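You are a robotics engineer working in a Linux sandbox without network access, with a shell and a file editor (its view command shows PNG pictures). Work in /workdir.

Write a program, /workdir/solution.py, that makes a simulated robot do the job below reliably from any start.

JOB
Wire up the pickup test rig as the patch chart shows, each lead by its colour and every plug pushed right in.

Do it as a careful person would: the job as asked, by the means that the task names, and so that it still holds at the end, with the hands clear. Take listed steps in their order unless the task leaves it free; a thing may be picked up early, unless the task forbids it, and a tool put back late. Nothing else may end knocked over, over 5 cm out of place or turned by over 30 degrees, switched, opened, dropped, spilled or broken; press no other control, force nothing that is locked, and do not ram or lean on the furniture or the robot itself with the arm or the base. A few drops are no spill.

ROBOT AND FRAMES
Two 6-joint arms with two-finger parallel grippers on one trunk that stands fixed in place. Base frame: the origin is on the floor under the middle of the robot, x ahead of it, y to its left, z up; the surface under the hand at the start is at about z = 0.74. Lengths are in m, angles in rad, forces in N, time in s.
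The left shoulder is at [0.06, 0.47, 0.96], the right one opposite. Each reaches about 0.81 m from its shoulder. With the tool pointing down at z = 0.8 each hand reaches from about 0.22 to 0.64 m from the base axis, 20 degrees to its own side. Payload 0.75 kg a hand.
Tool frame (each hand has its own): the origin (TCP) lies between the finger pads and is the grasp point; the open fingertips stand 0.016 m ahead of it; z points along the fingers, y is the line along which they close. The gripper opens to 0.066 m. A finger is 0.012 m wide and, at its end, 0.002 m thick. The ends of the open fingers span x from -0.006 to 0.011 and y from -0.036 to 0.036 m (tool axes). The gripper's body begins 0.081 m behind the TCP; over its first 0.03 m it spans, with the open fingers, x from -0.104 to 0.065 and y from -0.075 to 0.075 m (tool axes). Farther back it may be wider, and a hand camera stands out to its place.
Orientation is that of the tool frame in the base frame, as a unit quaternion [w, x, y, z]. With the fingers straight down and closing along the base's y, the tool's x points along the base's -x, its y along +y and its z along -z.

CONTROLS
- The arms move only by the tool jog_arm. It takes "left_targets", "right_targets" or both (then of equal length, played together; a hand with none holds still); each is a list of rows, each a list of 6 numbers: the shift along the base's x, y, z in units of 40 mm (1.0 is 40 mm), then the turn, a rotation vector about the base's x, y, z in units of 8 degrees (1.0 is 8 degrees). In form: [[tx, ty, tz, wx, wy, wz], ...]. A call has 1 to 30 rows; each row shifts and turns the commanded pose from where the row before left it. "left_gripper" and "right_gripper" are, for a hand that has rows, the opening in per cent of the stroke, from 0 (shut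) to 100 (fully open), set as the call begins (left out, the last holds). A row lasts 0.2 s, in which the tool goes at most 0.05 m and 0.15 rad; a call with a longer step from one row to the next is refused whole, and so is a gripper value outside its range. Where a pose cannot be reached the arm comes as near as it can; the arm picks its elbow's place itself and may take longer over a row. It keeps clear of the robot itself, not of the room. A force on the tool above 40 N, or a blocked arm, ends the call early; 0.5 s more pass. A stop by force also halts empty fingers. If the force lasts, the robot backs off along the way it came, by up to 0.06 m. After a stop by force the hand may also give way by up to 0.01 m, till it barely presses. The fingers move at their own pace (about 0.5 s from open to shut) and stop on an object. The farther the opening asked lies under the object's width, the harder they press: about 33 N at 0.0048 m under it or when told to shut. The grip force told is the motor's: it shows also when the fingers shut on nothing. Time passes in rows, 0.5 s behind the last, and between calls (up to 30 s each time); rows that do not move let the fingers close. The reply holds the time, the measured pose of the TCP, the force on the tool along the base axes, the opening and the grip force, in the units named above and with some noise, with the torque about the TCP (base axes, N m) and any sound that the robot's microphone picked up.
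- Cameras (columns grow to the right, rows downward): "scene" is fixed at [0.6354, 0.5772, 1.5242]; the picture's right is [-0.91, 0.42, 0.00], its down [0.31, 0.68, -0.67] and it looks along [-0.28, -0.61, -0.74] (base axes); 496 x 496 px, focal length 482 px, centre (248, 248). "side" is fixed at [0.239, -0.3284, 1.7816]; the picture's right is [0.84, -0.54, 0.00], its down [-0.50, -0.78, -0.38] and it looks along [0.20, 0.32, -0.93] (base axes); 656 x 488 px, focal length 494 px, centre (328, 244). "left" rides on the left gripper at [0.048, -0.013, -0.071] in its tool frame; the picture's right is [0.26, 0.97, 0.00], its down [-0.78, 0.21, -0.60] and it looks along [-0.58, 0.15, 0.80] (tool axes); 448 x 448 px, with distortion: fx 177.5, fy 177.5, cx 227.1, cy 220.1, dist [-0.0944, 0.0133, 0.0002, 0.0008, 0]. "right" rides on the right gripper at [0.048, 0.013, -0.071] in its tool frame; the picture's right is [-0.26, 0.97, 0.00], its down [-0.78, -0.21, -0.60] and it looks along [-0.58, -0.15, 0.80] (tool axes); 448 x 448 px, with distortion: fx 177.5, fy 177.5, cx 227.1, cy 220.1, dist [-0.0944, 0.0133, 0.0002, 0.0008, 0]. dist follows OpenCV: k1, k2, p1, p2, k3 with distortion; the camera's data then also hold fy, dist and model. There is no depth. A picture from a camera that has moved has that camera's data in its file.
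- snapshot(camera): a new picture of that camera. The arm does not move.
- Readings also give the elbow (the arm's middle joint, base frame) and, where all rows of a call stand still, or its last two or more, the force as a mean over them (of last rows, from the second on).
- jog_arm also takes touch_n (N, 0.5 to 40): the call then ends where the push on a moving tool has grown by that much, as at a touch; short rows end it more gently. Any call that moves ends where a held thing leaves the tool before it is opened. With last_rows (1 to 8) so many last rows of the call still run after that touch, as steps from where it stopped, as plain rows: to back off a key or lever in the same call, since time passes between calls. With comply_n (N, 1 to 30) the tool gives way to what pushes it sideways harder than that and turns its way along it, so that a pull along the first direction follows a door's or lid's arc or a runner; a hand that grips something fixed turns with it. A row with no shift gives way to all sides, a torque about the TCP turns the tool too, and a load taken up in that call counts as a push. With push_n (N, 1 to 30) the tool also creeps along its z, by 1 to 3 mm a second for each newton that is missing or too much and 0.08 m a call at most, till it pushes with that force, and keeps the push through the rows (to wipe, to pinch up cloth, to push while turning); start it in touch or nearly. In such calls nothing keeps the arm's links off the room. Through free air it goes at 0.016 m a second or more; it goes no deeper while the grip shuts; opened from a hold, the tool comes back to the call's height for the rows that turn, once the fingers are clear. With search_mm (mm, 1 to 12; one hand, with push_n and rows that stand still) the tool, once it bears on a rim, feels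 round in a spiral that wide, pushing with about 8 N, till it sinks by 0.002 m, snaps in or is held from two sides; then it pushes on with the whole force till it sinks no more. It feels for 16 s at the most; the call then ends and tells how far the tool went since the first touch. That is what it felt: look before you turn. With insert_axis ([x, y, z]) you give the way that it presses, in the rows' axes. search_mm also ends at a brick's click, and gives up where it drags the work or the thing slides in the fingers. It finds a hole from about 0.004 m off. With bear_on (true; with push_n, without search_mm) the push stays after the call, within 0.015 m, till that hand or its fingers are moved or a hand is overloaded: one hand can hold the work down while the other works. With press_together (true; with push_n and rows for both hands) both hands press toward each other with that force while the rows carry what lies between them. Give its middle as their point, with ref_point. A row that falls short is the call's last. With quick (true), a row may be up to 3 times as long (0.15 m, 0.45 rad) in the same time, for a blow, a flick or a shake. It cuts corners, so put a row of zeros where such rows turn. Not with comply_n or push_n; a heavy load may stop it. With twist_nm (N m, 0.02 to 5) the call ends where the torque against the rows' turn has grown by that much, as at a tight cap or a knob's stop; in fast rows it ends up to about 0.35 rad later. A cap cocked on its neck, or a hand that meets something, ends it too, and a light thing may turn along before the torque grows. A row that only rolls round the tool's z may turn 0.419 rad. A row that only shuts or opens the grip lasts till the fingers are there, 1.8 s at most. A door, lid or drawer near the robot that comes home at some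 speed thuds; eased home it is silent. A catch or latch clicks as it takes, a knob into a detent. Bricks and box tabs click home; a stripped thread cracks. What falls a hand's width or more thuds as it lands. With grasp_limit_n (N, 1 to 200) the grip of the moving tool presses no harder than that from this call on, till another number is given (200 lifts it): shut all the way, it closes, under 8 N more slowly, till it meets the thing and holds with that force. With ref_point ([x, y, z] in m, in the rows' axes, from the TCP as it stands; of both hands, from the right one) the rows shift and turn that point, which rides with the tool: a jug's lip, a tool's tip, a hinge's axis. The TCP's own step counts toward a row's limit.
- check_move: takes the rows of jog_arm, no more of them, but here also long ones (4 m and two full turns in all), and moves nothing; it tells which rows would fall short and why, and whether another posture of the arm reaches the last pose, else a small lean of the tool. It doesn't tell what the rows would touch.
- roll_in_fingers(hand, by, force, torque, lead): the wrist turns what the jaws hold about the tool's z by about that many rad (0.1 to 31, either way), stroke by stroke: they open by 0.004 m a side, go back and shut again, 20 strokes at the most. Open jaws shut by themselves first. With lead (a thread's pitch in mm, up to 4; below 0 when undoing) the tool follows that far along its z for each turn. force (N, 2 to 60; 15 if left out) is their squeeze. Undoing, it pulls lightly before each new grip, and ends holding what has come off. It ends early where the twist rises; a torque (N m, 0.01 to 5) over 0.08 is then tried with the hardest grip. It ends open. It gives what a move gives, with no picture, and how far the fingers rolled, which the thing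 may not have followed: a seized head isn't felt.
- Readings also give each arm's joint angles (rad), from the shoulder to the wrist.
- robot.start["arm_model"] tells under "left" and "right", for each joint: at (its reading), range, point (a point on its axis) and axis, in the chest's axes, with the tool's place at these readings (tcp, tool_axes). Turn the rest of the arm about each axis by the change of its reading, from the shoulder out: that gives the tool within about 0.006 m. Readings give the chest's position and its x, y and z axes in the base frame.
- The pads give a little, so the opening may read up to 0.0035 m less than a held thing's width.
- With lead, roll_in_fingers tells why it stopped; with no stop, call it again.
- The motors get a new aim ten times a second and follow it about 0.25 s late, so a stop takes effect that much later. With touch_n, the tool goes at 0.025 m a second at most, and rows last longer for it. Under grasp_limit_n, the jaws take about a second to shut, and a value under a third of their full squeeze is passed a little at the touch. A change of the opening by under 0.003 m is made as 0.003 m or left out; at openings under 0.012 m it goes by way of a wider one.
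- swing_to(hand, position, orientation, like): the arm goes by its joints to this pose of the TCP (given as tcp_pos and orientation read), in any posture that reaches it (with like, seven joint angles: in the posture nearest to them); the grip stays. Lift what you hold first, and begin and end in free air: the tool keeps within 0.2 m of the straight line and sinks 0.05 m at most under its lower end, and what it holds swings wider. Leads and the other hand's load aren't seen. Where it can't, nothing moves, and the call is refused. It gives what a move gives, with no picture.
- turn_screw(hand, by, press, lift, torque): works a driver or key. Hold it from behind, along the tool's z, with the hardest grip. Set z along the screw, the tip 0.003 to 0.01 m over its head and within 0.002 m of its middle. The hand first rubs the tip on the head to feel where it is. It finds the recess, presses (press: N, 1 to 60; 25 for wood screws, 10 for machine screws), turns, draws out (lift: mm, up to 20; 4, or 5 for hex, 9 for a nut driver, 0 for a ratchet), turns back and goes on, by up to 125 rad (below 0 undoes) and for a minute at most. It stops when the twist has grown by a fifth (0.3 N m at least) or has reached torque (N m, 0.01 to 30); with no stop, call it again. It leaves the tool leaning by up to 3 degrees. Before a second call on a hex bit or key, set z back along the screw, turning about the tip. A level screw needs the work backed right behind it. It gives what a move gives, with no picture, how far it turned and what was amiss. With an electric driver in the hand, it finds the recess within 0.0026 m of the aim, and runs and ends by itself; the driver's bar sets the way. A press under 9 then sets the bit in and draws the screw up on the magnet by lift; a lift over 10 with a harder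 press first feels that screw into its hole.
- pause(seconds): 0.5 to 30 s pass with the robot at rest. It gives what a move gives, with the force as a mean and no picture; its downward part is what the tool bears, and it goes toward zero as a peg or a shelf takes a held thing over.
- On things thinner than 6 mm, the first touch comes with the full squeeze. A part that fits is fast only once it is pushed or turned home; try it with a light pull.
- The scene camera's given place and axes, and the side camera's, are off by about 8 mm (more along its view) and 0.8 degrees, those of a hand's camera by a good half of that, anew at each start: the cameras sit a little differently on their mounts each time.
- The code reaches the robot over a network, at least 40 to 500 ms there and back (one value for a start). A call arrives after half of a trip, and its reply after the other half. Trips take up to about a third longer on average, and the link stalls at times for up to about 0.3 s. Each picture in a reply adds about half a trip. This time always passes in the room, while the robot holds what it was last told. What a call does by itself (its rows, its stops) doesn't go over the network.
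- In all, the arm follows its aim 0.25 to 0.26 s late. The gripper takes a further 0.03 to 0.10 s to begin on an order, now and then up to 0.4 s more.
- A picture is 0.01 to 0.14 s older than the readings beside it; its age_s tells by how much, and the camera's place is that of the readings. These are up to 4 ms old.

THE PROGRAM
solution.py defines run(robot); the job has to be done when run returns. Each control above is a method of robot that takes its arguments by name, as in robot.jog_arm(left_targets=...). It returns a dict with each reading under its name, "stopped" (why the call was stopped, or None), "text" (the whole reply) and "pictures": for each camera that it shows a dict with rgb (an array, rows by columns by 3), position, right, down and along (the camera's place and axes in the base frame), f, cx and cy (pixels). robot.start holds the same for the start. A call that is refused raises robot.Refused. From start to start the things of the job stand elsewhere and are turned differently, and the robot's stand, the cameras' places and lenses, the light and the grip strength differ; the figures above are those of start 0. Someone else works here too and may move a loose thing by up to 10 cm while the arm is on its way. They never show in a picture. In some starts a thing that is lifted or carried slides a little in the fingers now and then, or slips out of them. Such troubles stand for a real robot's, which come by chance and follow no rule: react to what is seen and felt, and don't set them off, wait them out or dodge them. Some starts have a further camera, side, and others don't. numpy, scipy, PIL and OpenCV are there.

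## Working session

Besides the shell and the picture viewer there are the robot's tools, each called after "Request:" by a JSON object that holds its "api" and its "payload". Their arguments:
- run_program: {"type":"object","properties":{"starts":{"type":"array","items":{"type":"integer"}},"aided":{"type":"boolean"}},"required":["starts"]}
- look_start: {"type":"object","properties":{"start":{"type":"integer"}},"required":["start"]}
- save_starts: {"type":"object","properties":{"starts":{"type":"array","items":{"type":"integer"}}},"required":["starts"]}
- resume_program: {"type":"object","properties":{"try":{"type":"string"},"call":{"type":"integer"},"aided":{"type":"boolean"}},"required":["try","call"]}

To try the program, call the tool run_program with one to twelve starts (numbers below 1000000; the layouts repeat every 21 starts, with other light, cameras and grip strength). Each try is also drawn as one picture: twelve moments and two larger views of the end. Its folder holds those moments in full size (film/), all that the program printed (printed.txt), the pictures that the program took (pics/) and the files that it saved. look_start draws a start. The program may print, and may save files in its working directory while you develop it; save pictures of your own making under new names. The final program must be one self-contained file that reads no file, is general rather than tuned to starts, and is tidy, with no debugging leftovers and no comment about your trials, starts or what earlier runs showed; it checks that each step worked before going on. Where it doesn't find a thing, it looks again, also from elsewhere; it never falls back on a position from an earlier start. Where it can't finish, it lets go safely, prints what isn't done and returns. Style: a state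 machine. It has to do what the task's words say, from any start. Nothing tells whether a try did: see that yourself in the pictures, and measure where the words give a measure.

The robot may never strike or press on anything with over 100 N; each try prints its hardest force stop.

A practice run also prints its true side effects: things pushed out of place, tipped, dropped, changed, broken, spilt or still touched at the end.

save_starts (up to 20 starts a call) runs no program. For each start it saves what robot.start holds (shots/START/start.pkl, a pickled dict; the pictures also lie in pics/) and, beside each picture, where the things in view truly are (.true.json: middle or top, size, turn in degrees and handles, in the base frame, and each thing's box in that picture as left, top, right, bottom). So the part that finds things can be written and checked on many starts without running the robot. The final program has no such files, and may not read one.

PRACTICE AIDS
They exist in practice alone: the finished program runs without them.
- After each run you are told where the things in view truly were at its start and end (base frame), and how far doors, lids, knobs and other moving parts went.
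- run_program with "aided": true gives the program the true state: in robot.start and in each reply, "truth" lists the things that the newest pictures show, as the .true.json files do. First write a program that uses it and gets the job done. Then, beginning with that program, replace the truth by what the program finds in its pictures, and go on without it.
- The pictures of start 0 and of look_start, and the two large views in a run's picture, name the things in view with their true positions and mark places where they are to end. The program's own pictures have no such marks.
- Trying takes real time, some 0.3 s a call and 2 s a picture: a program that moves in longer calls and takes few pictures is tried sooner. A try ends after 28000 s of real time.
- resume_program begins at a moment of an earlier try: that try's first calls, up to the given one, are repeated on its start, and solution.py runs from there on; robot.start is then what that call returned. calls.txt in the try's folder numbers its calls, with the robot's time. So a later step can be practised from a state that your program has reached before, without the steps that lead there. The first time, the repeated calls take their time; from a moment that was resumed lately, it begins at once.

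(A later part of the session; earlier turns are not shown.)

```bash
cd /workdir && sed -n 1,420p src/h_job.py
```

```text
# ---------------------------------------------------------------- the job

TABLE_HEIGHT = 0.74
# Poses of a hand, from the middle of the rig's top: x, y, z, and its yaw and tilt in degrees.
CALIBRATION_POSES = ((-0.07, -0.05, 0.11, 0, 0), (-0.08, 0.03, 0.09, 0, 35), (-0.05, 0, 0.09, 75, 35),
                     (-0.04, -0.1, 0.09, -25, 30), (-0.05, -0.08, 0.1, 110, 5), (-0.05, -0.1, 0.1, -70, 0),
                     (-0.05, -0.02, 0.08, 40, 15))
CHART_POSES = ((-0.04, 0, 0.15, 0, 72), (-0.04, -0.08, 0.15, 15, 72), (-0.08, 0.05, 0.18, -10, 68),
               (-0.04, -0.12, 0.17, -5, 75), (-0.04, 0.08, 0.17, 15, 75), (0.02, 0, 0.17, 0, 70))
SURVEY_SPOTS = ((-0.05, 0.31), (-0.05, -0.31), (0.13, 0.32), (0.13, -0.32), (-0.17, 0.1), (-0.17, -0.1),
                (0, 0.1), (0, -0.1), (-0.15, 0.42), (-0.15, -0.42), (0.05, 0.48), (0.05, -0.48))
PATIENCE, MOST_ATTEMPTS, MOST_SETBACKS = 5, 15, 60
LANDING_X = -0.16
HOME_GAP = 0.0012
FAILED_FITS = (ValueError, IndexError, cv2.error)


class Job:
    """The state machine: each state is a method that returns the next state."""

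    def __init__(self, robot):
        self.link = Link(robot)
        self.arms = [Arm(self.link, "left"), Arm(self.link, "right")]
        self.calibration = Calibration(self.arms, TABLE_HEIGHT)
        self.room = Room(TABLE_HEIGHT)
        self.generator = np.random.default_rng(0)
        self.arm, self.parked, self.setbacks = self.arms[1], set(), 0
        self.wiring, self.plugged, self.last_seen, self.snapped, self.home = {}, {}, {}, set(), set()
        self.attempts, self.detours = Counter(), Counter()
        self.task = self.colour = self.socket = self.planners = self.planner = None
        self.views = self.plugs = self.plug = self.grasp = self.rest = None
        self.held = self.yaw = self.landing = self.insertion = None
        self.side = self.flights = self.mishaps = 0
        self.letdowns, self.setback = [], None

    def run(self, state):
        while state:
            trace(self, state)
            try:
                state = state()
            except (Setback, self.link.robot.Refused, *FAILED_FITS) as setback:
                say('SETBACK', self.colour, setback, __import__('traceback').format_exc() if isinstance(setback, FAILED_FITS) else '')
                self.setback, self.setbacks, self.mishaps = setback, self.setbacks + 1, self.mishaps + 1
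                state = self.recover if self.setbacks < MOST_SETBACKS + 5 else None
        missing = [name for name in SOCKETS if name not in self.home]
        if missing:
            print("Not done: no plug is seated in " + ", ".join(missing) + ".")

    # ---- helpers

    def noise(self):
        """Noise for the plans' costs that grows with each attempt, so that a failed way is not simply repeated."""
        return min(0.3 * (self.attempts[self.task] - 1), 1.0) * self.generator.random()

    def travel(self, goal, opening=None, step=0.035, allowed=None):
        arm = self.arm
        if goal is None:
            raise Setback("the hand's goal is out of reach")
        width = max(arm.reading("gripper_width"), (opening or 0) / 100 * STROKE)
        cargo = [(*self.held.at(along), 0.003) for along in (0.01, PIN_TIP - 0.003)] if self.held else ()
        path = self.room.route(arm, arm.joints, goal, width, step, cargo, allowed)
        if path is None:
            raise Setback("found no free way for the hand")
        arm.follow(path, opening=opening, still=1)

    def park(self):
        arm = self.arm
        if arm not in self.parked:
            self.travel(arm.inverse(np.array([0.3, -0.42 * arm.side, 1.03]), leaning(0, 0)), step=0.045)
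            self.parked.add(arm)

    def use(self, arm):
        if arm is not self.arm:
            self.park()
        self.arm = arm
        self.parked.discard(arm)

    def look(self):
        camera = self.arm.look()
        if self.calibration.follow_rig(camera):
            say('RIG MOVED', self.calibration.rig, self.room.origin, self.room.yaw)
            self.room.update(self.calibration.rig, self.plugged)
        keep(camera, f'{self.colour}_{TAG()}', fingers=camera.fingers, room=self.room, pose=self.arm.pose)
        return View(camera, self.room)

    def look_at(self, target, distances, arms=None, **wishes):
        """A view of target by the hand that suits it, or None."""
        for arm in arms or sorted(self.arms, key=lambda arm: norm(target - arm.shoulder) - 0.12 * (arm is self.arm)):
            q = self.room.viewpoint(arm, target, distances, **wishes)
            if q is not None:
                self.use(arm)
                self.travel(q, opening=100)
                return self.look()
        return None

    def look_across(self, plug, sight, arm, distances):
        """A view of a plug that tells how far along the line of sight it is, or None."""
        def slant_cost(slant):
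            return 5 * max(0.7 - abs(np.cross(slant, sight) @ plug.direction), 0) + 0.5 * (1 - slant[2])

        return self.look_at(plug.middle, distances, [arm], slant_cost=slant_cost)

    def free_plugs(self, view, colour):
        """The plugs of a lead that a view seems to show outside the sockets, likeliest first."""
        fits, plugs = [lying_plug(view, colour, point) for point in view.blobs(colour)[:5]], []
        for plug in sorted(fits, key=lambda plug: -plug.score):
            if plug.score > 0.45 and all(norm(plug.middle - other.middle) > 0.01 for other in plugs):
                plugs.append(plug)
        return plugs

    def sequel_cost(self, socket):
        """About what the lead's second plug will cost if its first one goes into this socket."""
        other = next(name for name in self.wiring[self.colour] if name != socket)
        if other in self.plugged:
            return 0
        planner = Planner(self.room.with_plug(socket, self.colour), self.arms, other, socket, self.noise)
        return planner.least_cost + 0.5 * (SOCKETS[socket][0] > SOCKETS[other][0])

    def partner_side(self, plug):
        """1 where the lead's other plug lies beside this one on its left, -1 on its right, else 0."""
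        offsets = [(other.middle - plug.middle) @ plug.axes for other in self.plugs]
        return next((np.sign(y) for x, y, _ in offsets if abs(x) < 0.03 and 0.025 < abs(y) < 0.06), 0)

    def side_cost(self, plug, planner):
        """A cord curls to the side where its other plug lay: best toward its other socket or the rig's middle."""
        y = SOCKETS[planner.socket][1]
        other = next(SOCKETS[name][1] for name in self.wiring[self.colour] if name != planner.socket)
        wanted = np.sign(y if abs(y) > 0.13 else y - other)
        return 0 if planner.anchor else 0.75 * (1 - wanted * self.partner_side(plug))

    def turn(self, task):
        """The round in which a task is due. A plug that stays stuck is tried again after each further plug."""
        if task in self.plugged:
            return max(self.attempts[task] - 1 - (len(self.plugged) - 1 - list(self.plugged).index(task)), 0)
        return self.attempts[task] // PATIENCE

    def least_score(self):
        """How well a plug has to show in the pictures; less with each attempt, since something may lie on it."""
        return max(0.78 - 0.06 * self.attempts[self.task], 0.5)

    def find_socket(self, camera):
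        """Where a hand's own picture shows the socket, or None."""
        expected = self.calibration.on_panel(camera)
        for reaches, spread in (((), (0.0015, 0.006)), ((8, 4), (0.003, 0.006)), ((20, 8, 4), (0.01, 0.03))):
            found = track_panel(expected, reaches, spread)
            if found:
                return camera.place + camera.axes @ found[0].axes.T @ (np.r_[SOCKETS[self.socket], 0] - found[0].place)
        return None

    def seen_in_hand(self, view):
        """The held plug as a view shows it, slid along its own axis."""
        pose = self.arm.pose
        seen = self.held.out_of_frame(*pose).refined([view], self.colour, (0.002, 0.0005, 0, 0, 0)).in_frame(*pose)
        say('inhand', round(seen.score, 2), np.round((seen.middle - self.held.middle) @ self.held.axes * 1000, 1), self.arm.reading('gripper_width'))
        slide = (seen.middle - self.held.middle) @ self.held.direction * (seen.score > 0.7)
        return Plug(self.held.at(slide), self.held.direction, seen.score, self.held.axes[:, 1])

    def landing_spot(self):
        """Where in front of the rig to let a lead's loose end down, so that its cord passes well beside the socket."""
        x, y = SOCKETS[self.socket]

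        def cost(spot):
            swing = self.yaw - self.room.yaw + np.arctan2(spot - y, x - LANDING_X) - 0.38 * self.side
            return (2 * max(0.8 - abs(swing), 0) + 0.3 * (swing * self.side > 0)
                    + 4 * abs(spot - y) + 15 * max(abs(spot) - 0.1, 0))

        return self.room.to_base((LANDING_X, min(y + np.linspace(-0.08, 0.08, 17), key=cost), -RIG_HEIGHT))

    def hover(self):
        """The joints that hold the plug upright over its socket."""
        axes = upright(self.held, self.yaw)
        q = self.arm.inverse(self.room.socket(self.socket) + HOVER * UP - axes @ self.held.at(PIN_TIP), axes)
        if q is None:
            raise Setback("the socket is out of reach")
        return q

    def check_home(self):
        """Looks at the plug in the socket; returns the socket's place and the gap under the plug's barrel.

        A plug is home once it has snapped and shows no gap. After several further pushes one of the two signs will do.
        """
        view = self.look()
        hole = self.find_socket(view.camera)
        gap = 0.004 if hole is None else view.gap(self.colour, hole)
        snapped = self.socket in self.snapped
        say('standing', hole is not None and round(gap * 1000, 1))
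        if (snapped and gap < 2 * HOME_GAP) or (self.attempts[self.socket] > 3 and (snapped or gap < HOME_GAP)):
            say('SEATED', self.socket, 'attempt', self.attempts[self.task])
            self.home.add(self.socket)
        return self.room.socket(self.socket) if hole is None else hole, gap

    def socket_of(self, plug):
        """The socket that a plug stands in, if any."""
        foot = plug.middle - 0.014 * UP
        return next((name for name in SOCKETS if plug.dip > 1 and norm(foot - self.room.socket(name)) < 0.01), None)

    def set_plugged(self, socket, colour):
        """Notes which lead is in a socket; None for none."""
        self.plugged[socket] = colour
        if colour is None:
            del self.plugged[socket]
            self.snapped.discard(socket)
        self.room.update(self.calibration.rig, self.plugged)

    def give_up_socket(self, hole):
        """Notes that the plug taken to stand in the socket does not, and is to be sought nearby."""
        self.set_plugged(self.socket, None)
        self.last_seen[self.colour] = hole
        raise Setback("the plug is not in its socket")

    def is_hopeless(self, plug):
        """Whether what looks like a plug has twice been gone for in vain at this place."""
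        return sum(norm(plug.middle - place) < 0.015 for place in self.letdowns) >= 2

    def check_grip(self):
        if self.arm.reading("gripper_width") < self.held.least_width:
            raise Setback("the plug slipped out of the fingers")

    def lift(self):
        arm = self.arm
        place, axes = arm.pose
        for shift in (0.035 * UP, 0.03 * UP - 0.02 * axes[:, 2], 0.015 * UP):
            path = arm.line(arm.joints, place + shift, step=0.012)
            if path:
                arm.follow(path)
                return

    def sidestep(self):
        """Moves the hand level, out from under the loops of the plugged leads."""
        arm, room, width = self.arm, self.room, self.arm.reading("gripper_width")
        here = arm.joints
        if room.snag(arm, here) > 0.005 and not (self.held and self.planner.anchor):
            shifts = [length * heading(k * np.pi / 6) for length in (0.03, 0.06) for k in range(12)]
            paths = [arm.line(here, arm.pose[0] + shift) for shift in shifts]
            least = min(room.clearance(arm, here, width), 0.005)
            paths = [path for path in paths if path and all(room.clearance(arm, q, width) >= least for q in path)]
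            say('SIDESTEP', room.snag(arm, here), min([room.snag(arm, p[-1]) for p in paths], default=None))
            arm.follow(min(paths + [[here]], key=lambda path: room.snag(arm, path[-1]) + 0.001 * len(path)))

    def close_on(self, goal):
        """Brings the grasp's point to goal and shuts the fingers; returns their opening."""
        arm, grasp, plug = self.arm, self.grasp, self.plug
        axes = grasp.pose(plug)[1]
        arm.follow([], still=1, opening=grasp.opening)
        approach = Approach(arm, axes, grasp.point, -0.018 * axes[:, 2])
        approach.line_up(goal, 0.35, lambda miss: (abs(miss @ plug.axes) < (0.002, 0.002, 0.001)).all())
        miss = approach.glide(goal, (0.23, 0.11, 0))
        width = arm.grip(0)
        say('width', width, arm.reading('grasp_force'), 'passes', approach.passes, 'miss', np.round(miss @ plug.axes * 1000, 1))
        return width

    def withdraw(self):
        """Draws the open fingers back from the plug that they have let go."""
        arm = self.arm
        place, axes = arm.pose
        for shift in (0.012 * UP - 0.045 * axes[:, 2], -0.035 * axes[:, 2], 0.03 * UP - 0.02 * axes[:, 2], 0.04 * UP):
            path = arm.line(arm.joints, place + shift, step=0.012)
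            if path:
                arm.follow(path, still=1)
                return

    def stops_at(self, points, goal):
        """Joints that bring the held plug to these points, one after the other, on its way to the joints of goal."""
        arm, stops = self.arm, [goal]
        here, axes = arm.joints, arm.forward(goal)[1]
        for point in points[::-1]:
            turns = [rot_z(k * np.pi / 12) @ each for k in range(24) for each in (axes, arm.pose[1])]
            for nearer in (0, 0.03, 0.06, 0.1):
                spot = point + nearer * unit(arm.shoulder - point)
                poses = [arm.inverse(spot - turned @ self.held.middle, turned) for turned in turns]
                poses = [q for q in poses if arm.slack(q) > 0.1 and self.room.clearance(arm, q, 0.012) > 0.012]
                if poses:
                    stops.insert(0, min(poses, key=lambda q: norm(q - stops[0]) ** 2 + 0.3 * norm(q - here) ** 2))
                    break
        return stops[:-1]

    def bring(self, goal, root=None, reach=CORD_REACH):
        """Carries the held plug to the joints of goal, never farther from root than its cord reaches."""
        arm = self.arm

        def span(q):
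            return norm(self.held.out_of_frame(*arm.forward(q)).at(PLUG_TAIL) - root)

        limit = None if root is None else max(reach, span(arm.joints) + 0.005, span(goal) + 0.005)
        self.travel(goal, step=0.025, allowed=limit and (lambda q: span(q) < limit))
        self.last_seen[self.colour] = arm.locate(self.held.middle)
        self.check_grip()

    def fly(self, spot, goal):
        """Lifts the held lead clear of everything, and lets its hanging plug down at spot."""
        arm, room = self.arm, self.room
        over = spot - HANG_AHEAD * unit(arm.forward(goal)[1][:, 2] * (1, 1, 0))
        heights = room.table + HANG_DROP + np.array([0.17, 0.15, -0.012])
        for q in self.stops_at([np.r_[point[:2], z] for point, z in zip((arm.pose[0], over, over), heights)], goal):
            self.bring(q)

    # ---- states

    def start(self):
        """Brings both hands to where they are out of the way."""
        for arm in self.arms:
            self.arm = arm
            self.park()
        return self.calibrate

    def calibrate(self):
        """Finds the rig, and each arm's errors, from pictures of the panel."""
        for arm in self.arms:
            self.use(arm)
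            for x, y in ((0.43, 0.03), (0.4, 0.1), (0.43, -0.05), (0.48, 0.05)):
                if not self.calibration.count(arm):
                    self.calibrate_at(np.array([x, y - 0.13 * (arm.side > 0), 0.91]), 10, 10)
            for x, y, z, yaw, tilt in CALIBRATION_POSES:
                if 0 < self.calibration.count(arm) < 9:
                    self.calibrate_at(self.room.to_base((x, arm.side * y + 0.06 * (arm.side < 0), z)), yaw, tilt)
            if self.calibration.count(arm) < 4:
                raise Setback("did not see the rig")
        say('cal', self.calibration.rig, [(self.calibration.count(a), a.offsets, a.mount_error) for a in self.arms])
        return self.read_chart

    def calibrate_at(self, place, yaw, tilt):
        """Takes a picture for the calibration from place, or from as near to it as the hand reaches."""
        arm, axes = self.arm, leaning(self.arm.side * rad(yaw), rad(tilt))
        for nearer in (0, 0.03, 0.06, 0.09):
            q = arm.inverse(place + nearer * unit((arm.shoulder - place) * (1, 1, 0)), axes)
            if arm.slack(q) > 0.05:
                self.travel(q)
                if self.calibration.add(arm, arm.look()):
                    self.room.update(self.calibration.rig, self.plugged)
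                return

    def read_chart(self):
        """Reads which lead goes where from the patch chart."""
        room = self.room
        for arm, (x, y, z, yaw, tilt) in product(self.arms[::-1], CHART_POSES):
            q = arm.inverse(room.origin + (x, y, z), leaning(rad(yaw), rad(tilt)))
            if arm.slack(q) > 0.05 and room.clearance(arm, q, STROKE) > 0.015:
                self.use(arm)
                self.travel(q)
                chart = read_wiring(self.look(), room.table)
                say('chart', chart)
                if chart:
                    self.wiring, *pose = chart
                    room.add_chart(*pose)
                    return self.survey
        raise Setback("could not read the chart")

    def survey(self):
        """Looks round the rig for where each lead lies."""
        scores = Counter()
        for x, y in sorted(SURVEY_SPOTS[:4], key=lambda spot: spot[1]):
            view = self.look_at(self.room.to_base((x, y, -RIG_HEIGHT)), (0.24,))
            for colour in self.wiring if view else ():
                for plug in self.free_plugs(view, colour)[:1]:
                    score = plug.score - norm(plug.middle - view.camera.place)
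                    if score > scores[colour]:
                        scores[colour], self.last_seen[colour] = score, plug.middle
        say('survey', self.last_seen, {k: round(float(v), 2) for k, v in scores.items()})
        return self.choose

    def choose(self):
        """Works from the back left to the front right, so that no plug bars the way; a troublesome lead waits."""
        ranks = {colour: sum(np.dot(SOCKETS[name], (3, 1)) for name in names) for colour, names in self.wiring.items()}
        order = sorted(ranks, key=ranks.get, reverse=True)
        tasks = [(colour, *(name for name in self.wiring[colour] if name not in self.plugged)) for colour in order]
        stuck = [name for name in self.plugged if name not in self.home]
        tasks = [task for task in stuck + [task for task in tasks if task[1:]] if self.attempts[task] < MOST_ATTEMPTS]
        if not tasks:
            return self.finish
        self.task = min(tasks, key=self.turn)
        self.attempts[self.task] += 1
        self.mishaps = 0
        if self.task in stuck:
            self.socket, self.colour = self.task, self.plugged[self.task]
            return self.regrip
        self.colour, *free = self.task
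        anchor = next((name for name in self.wiring[self.colour] if name in self.plugged), None)
        self.planners = [Planner(self.room, self.arms, name, anchor, self.noise) for name in free]
        return self.find

    def find(self):
        """Seeks the lead's loose plugs: where it was last seen, then in ever wider rounds."""
        room, colour, anchor = self.room, self.colour, self.planners[0].anchor
        spots = [room.to_base((x, y, -RIG_HEIGHT)) for x, y in SURVEY_SPOTS]
        if anchor:
            spots = [room.socket(anchor) + room.axes @ (x, y, 0) for x, y in product((-0.12, 0.04), (0, -0.13, 0.13))]
        if colour in self.last_seen:
            spots = [self.last_seen[colour]] + sorted(spots, key=lambda spot: norm(spot - self.last_seen[colour]))
        for number, spot in enumerate(spots):
            wide = self.look_at(np.r_[spot[:2], room.level(spot) + 0.01], (0.17, 0.23) if number == 0 else (0.23,))
            guesses = [plug for plug in self.free_plugs(wide, colour) if not self.is_hopeless(plug)] if wide else []
            say('guesses', [show(self, g) for g in guesses])
            self.views, self.plugs = [wide], [plug for plug in guesses if plug.score > 0.88]
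            if self.plugs and not anchor and self.attempts[self.task] == 1:
                return self.plan
            for guess in guesses[:2]:
                sight = unit(wide.camera.place - guess.middle)
                close = self.look_across(guess, sight, wide.camera.arm, (0.14, 0.18, 0.22))
                if close:
                    self.views = [wide, close]
                    near = [plug for plug in self.free_plugs(close, colour) if norm(plug.middle - guess.middle) < 0.1]
                    plugs = [spatial_plug(self.views, colour, plug.middle, room.table) for plug in near[:3]]
                    plugs = [plug for plug in plugs if plug.score > self.least_score() and not self.is_hopeless(plug)]
                    for name in filter(None, map(self.socket_of, plugs)):
                        if name in self.wiring[colour] and name not in self.plugged:
                            self.set_plugged(name, colour)
                            return self.choose
                    loose = [plug for plug in plugs if self.socket_of(plug) not in self.plugged]
                    self.plugs = [plug.sharpened(self.views, colour) for plug in loose]
                    say('plugs', [show(self, p) for p in plugs], [show(self, p) for p in self.plugs])
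                    if self.plugs:
                        return self.plan
        self.letdowns = []
        raise Setback("did not find the plug")

    def plan(self):
        """Takes the best way of getting the plug into its socket, by way of a resting place if need be."""
        plugs, view = self.plugs, self.views[-1]
        self.letdowns += [plug.middle for plug in plugs]
        sequels = {planner: self.sequel_cost(planner.socket) for planner in self.planners}
```

```bash
cd /workdir && sed -n 420,660p src/h_job.py
```

```text
        sequels = {planner: self.sequel_cost(planner.socket) for planner in self.planners}
        ways = [(cost + sequel + self.side_cost(plug, planner), planner, *rest) for planner, sequel in sequels.items()
                for plug in plugs for cost, *rest in planner.direct_ways(plug, view)]
        best = min(sequels, key=lambda planner: planner.least_cost + sequels[planner])
        detour = best.least_cost + sequels[best] + 2.5 + 1.5 * self.detours[self.task]
        if all(way[0] > detour for way in ways):
            ways += [(cost + detour, best, *rest) for cost, *rest in best.indirect_ways(plugs, view, self.colour)]
        if not ways:
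            raise Setback("found no way to take the plug")
        chosen = min(ways, key=lambda way: way[0] + 0.15 * (way[2].arm is not self.arm))
        self.planner, self.grasp, self.plug, self.rest = chosen[1:]
        self.socket, self.side, self.flights = self.planner.socket, self.partner_side(self.plug), 0
        if not self.rest:
            self.grasp = self.planner.deepest(self.grasp, self.plug)
        say('sequels', [(p.socket, round(p.least_cost, 1), round(s, 1)) for p, s in sequels.items()], self.socket, 'point', np.round(self.grasp.point * 1000, 1), 'side', self.side, 'skew', self.grasp.skew)
        self.last_seen[self.colour] = self.plug.middle
        say('plan', len(ways), round(chosen[0], 2), show(self, self.plug), self.grasp.arm.name, 'tilt', round(np.degrees(self.grasp.tilt)), 'z', self.grasp.pose(self.plug)[1][:, 2], 'rest', self.rest and show(self, self.rest))
        return self.pinch if isinstance(self.plug, CordPiece) else self.measure

    def measure(self):
        """Fixes the plug's pose from the side and from just before the grasp."""
        grasp, plug, colour, arm = self.grasp, self.plug, self.colour, self.grasp.arm
        before = grasp.joints(self.room, plug)[1]
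        sight = unit(arm.camera_pose(before)[0] - plug.middle)

        def suits(view):
            offset = view.camera.place - plug.middle
            across = abs(np.cross(unit(offset), sight) @ plug.direction)
            return view.camera.arm is arm and norm(offset) < 0.19 and across > 0.5

        views = [view for view in self.views if suits(view)]
        if not views:
            view = self.look_across(plug, sight, arm, (0.125, 0.15, 0.18))
            views = [view] if view else self.views
        self.use(arm)
        self.travel(before, opening=70)
        views = views + [self.look()]
        rough = plug.refined(views, colour, (0.004, 0.004, 0.003, 0.1, 0.1), 9)
        self.plug = rough.sharpened(views, colour).sharpened(views, colour)
        say('measure', show(self, rough), show(self, self.plug), 'shift', np.round((self.plug.middle - plug.middle) @ plug.axes * 1000, 1), 'base', [round(abs(np.cross(unit(v.camera.place - plug.middle), sight) @ plug.direction), 2) for v in views[:-1]])
        loose = rough.score >= self.least_score() - 0.02 and self.socket_of(rough) not in self.plugged
        if not (loose and grasp.joints(self.room, self.plug, -0.003)):
            raise Setback("the plug is not where it was")
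        return self.pick

    def pick(self):
        """Shuts the fingers on the plug, and checks how it lies in them."""
        arm, grasp, plug = self.arm, self.grasp, self.plug
        width = self.close_on(plug.at(GRIP_ALONG))
        if not 0.008 < width < 0.028:
            raise Setback("the fingers missed the plug")
        held, self.grasp = plug.in_frame(*arm.pose), grasp.squared()
        self.held = Plug(held.middle * (1, 0, 1), unit(held.direction * (1, 0, 1)), across=held.axes[:, 1])
        if not self.rest:
            self.held = self.seen_in_hand(self.look())
            slide = (self.held.middle - grasp.held.middle) @ self.held.direction
            if width > 0.0125 or self.held.score < 0.4 or abs(slide) > 0.005:
                raise Setback("the plug lies badly in the fingers")
        return self.take_up

    def pinch(self):
        """Takes a lead by its cord."""
        self.use(self.grasp.arm)
        self.travel(self.grasp.joints(self.room, self.plug)[1], opening=PICK_OPENING)
        self.close_on(self.plug.at(GRIP_ALONG) - 0.002 * UP)
        self.held = self.plug.in_frame(*self.arm.pose)
        return self.take_up

    def take_up(self):
        """Lifts what the fingers have shut on, and checks that it came along."""
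        self.lift()
        self.sidestep()
        self.check_grip()
        self.letdowns = []
        return self.lay_down if self.rest else self.carry

    def lay_down(self):
        """Leaves the held lead at its resting place, to take it anew from there."""
        arm, room = self.arm, self.room
        place, axes = self.grasp.pose(self.rest)
        poses = self.grasp.joints(room, self.rest)
        if not poses:
            raise Setback("the resting place is out of reach")
        above = poses[1]
        if not self.planner.anchor:
            self.fly(self.rest.at(-0.1), above)
        self.bring(above, self.planner.cord_root)
        arm.move(place, axes, 0.006)
        self.held = None
        self.detours[self.task] += 1
        arm.grip(PICK_OPENING)
        self.last_seen[self.colour] = self.rest.middle
        self.withdraw()
        return self.choose

    def carry(self):
        """Picks the hand's heading for the socket, and brings the plug over it."""
        way = self.planner.insertion(self.arm, self.held) or self.planner.insertion(self.arm, self.held, -0.002)
        if way is None:
            raise Setback("found no way into the socket")
        self.yaw = way[1]
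        say('way', round(way[0], 2), 'yaw', round(np.degrees(self.yaw - self.room.yaw)), np.round(self.hover(), 2))
        if self.planner.anchor:
            self.bring(self.hover(), self.planner.cord_root)
        else:
            self.landing = self.landing_spot()
            return self.drape
        return self.aim

    def drape(self):
        """Lets a lead's loose end down at its landing spot, and takes the held plug on to its socket."""
        say('landing', np.round(self.room.to_panel(self.landing) * 1000))
        self.flights += 1
        self.fly(self.landing, self.hover())
        self.bring(self.hover(), self.landing, CORD_REACH + 0.04)
        return self.aim

    def aim(self):
        """Finds the socket in the hand's own picture, and sees whether the plug has slid."""
        arm = self.arm
        view = self.look()
        hole = self.find_socket(view.camera)
        if hole is None:
            say('LOST SOCKET')
            arm.move(arm.pose[0] + 0.06 * UP)
            self.look()
            self.bring(self.hover())
            view = self.look()
            hole = self.find_socket(view.camera)
        say('hole', hole is not None and np.round((hole - self.room.socket(self.socket)) * 1000, 1))
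        hole = self.room.socket(self.socket) if hole is None else hole
        beside = view.cord_beside(self.colour, hole, self.yaw)
        say('cords', {c: round(float(view.cord_beside(c, hole, self.yaw)) * 1000) for c in self.wiring if abs(view.cord_beside(c, hole, self.yaw)) < 0.03})
        if abs(beside) < 0.0075 and not self.planner.anchor and self.flights < 3:
            say('REFLY')
            away = np.sign(beside if abs(beside) > 0.002 else -self.room.to_panel(self.landing)[1])
            self.landing = self.landing + 0.05 * away * self.room.axes[:, 1]
            return self.drape
        seen = self.seen_in_hand(view)
        slide = norm(seen.middle - self.held.middle)
        if slide > 0.0015:
            self.held = seen
        if slide > 0.0055:
            raise Setback("the plug has slid in the fingers")
        shot(self.link, 'scene', '_hover')
        self.insertion = Insertion(arm, self.held, self.yaw, hole)
        return self.feel

    def feel(self):
        """Feels for the socket with the pin."""
        while not self.insertion.peck():
            self.check_grip()
        return self.push

    def push(self):
        """Pushes the plug home."""
        self.insertion.push()
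        if not self.insertion.inside:
            raise Setback("the plug did not go in")
        return self.release

    def release(self):
        """Lets go of a plug that stands in its socket."""
        if self.insertion.snapped:
            self.snapped.add(self.socket)
        say('SNAP' if self.insertion.snapped else 'STUCK', self.socket, 'attempt', self.attempts[self.task])
        if self.socket not in self.plugged and self.landing is not None:
            self.last_seen[self.colour] = self.landing + 0.04 * self.room.axes[:, 0]
        self.held = self.insertion = None
        self.set_plugged(self.socket, self.colour)
        self.arm.grip(RELEASE_OPENING)
        self.withdraw()
        return self.inspect

    def inspect(self):
        """Checks whether the plug just let go is right in."""
        hole, gap = self.check_home()
        shot(self.link, 'scene')
        if gap < HOME_GAP / 2 and self.socket not in self.snapped | self.home:
            self.give_up_socket(hole)
        return self.choose

    def regrip(self):
        """Takes a fresh, deep grip on a plug that has stuck in its socket."""
        planner = Planner(self.room, self.arms, self.socket, None, self.noise)
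        grasps = [Grasp(grasp.arm, grasp.tilt, deeper=0.004) for grasp, _ in planner.direct_grasps]
        ways = [(planner.insertion(grasp.arm, grasp.held), grasp) for grasp in grasps]
        ways = [(way[0] + 3 * abs(grasp.tilt - DIRECT_TILTS[0]) + 0.3 * (grasp.arm is not self.arm), way[1], grasp)
                for way, grasp in ways if way]
        if not ways:
            raise Setback("found no way to the stuck plug")
        _, yaw, grasp = min(ways, key=lambda way: way[0])
        arm, axes = grasp.arm, upright(grasp.held, yaw)
        self.use(arm)
        before = self.room.socket(self.socket) + 0.022 * UP - axes @ grasp.point - 0.036 * axes[:, 2]
        self.travel(arm.inverse(before, axes), opening=PICK_OPENING)
        hole, gap = self.check_home()
        if self.socket in self.home:
            self.withdraw()
            return self.choose
        plug = Plug(hole + (PIN_TIP - PIN_LENGTH + min(gap + 0.0005, 0.007)) * UP, -UP)
        goal = plug.at(GRIP_ALONG)
        approach = Approach(arm, axes, grasp.point + arm.pin_error, -0.018 * axes[:, 2])
        approach.line_up(goal, 0.35, lambda miss: (abs(miss @ rot_z(yaw)) < (0.002, 0.001, 0.0015)).all())
        approach.glide(goal, (0.23, 0.11, 0))
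        width = arm.grip(0)
        say('REGRIP', arm.name, round(np.degrees(yaw - self.room.yaw)), width)
        if width < 0.008:
            self.give_up_socket(hole)
        standing = Plug(np.r_[arm.locate(grasp.point)[:2], plug.middle[2]], -UP, across=axes[:, 1])
        self.insertion = Insertion(arm, standing.in_frame(*arm.pose), yaw, hole)
        return self.push

    def recover(self):
        """Frees the hand after a setback. A plug that is in its socket stays there; any other is laid down."""
        arm, insertion = self.arm, self.insertion
        if insertion and (insertion.inside or self.socket in self.plugged):
            return self.release
        self.insertion = None
        if isinstance(self.setback, HardStop) and not insertion and self.mishaps < 5:
            arm.retrace()
            self.sidestep()
        if self.held and self.held.least_width / 2 < arm.reading("gripper_width") < 0.028 and self.mishaps < 4:
            self.lift()
            rest = self.planner.rest_for(self.grasp, self.planner.resting_places() + [self.plug])
            if rest:
                self.rest = rest[1]
                return self.lay_down
        self.held = None
        arm.grip(PICK_OPENING)
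        self.withdraw()
        if self.setbacks >= MOST_SETBACKS:
            return self.finish
        return self.choose if self.wiring else self.calibrate

    def finish(self):
        """Takes the hands clear of the rig."""
        self.park()
        return None
```

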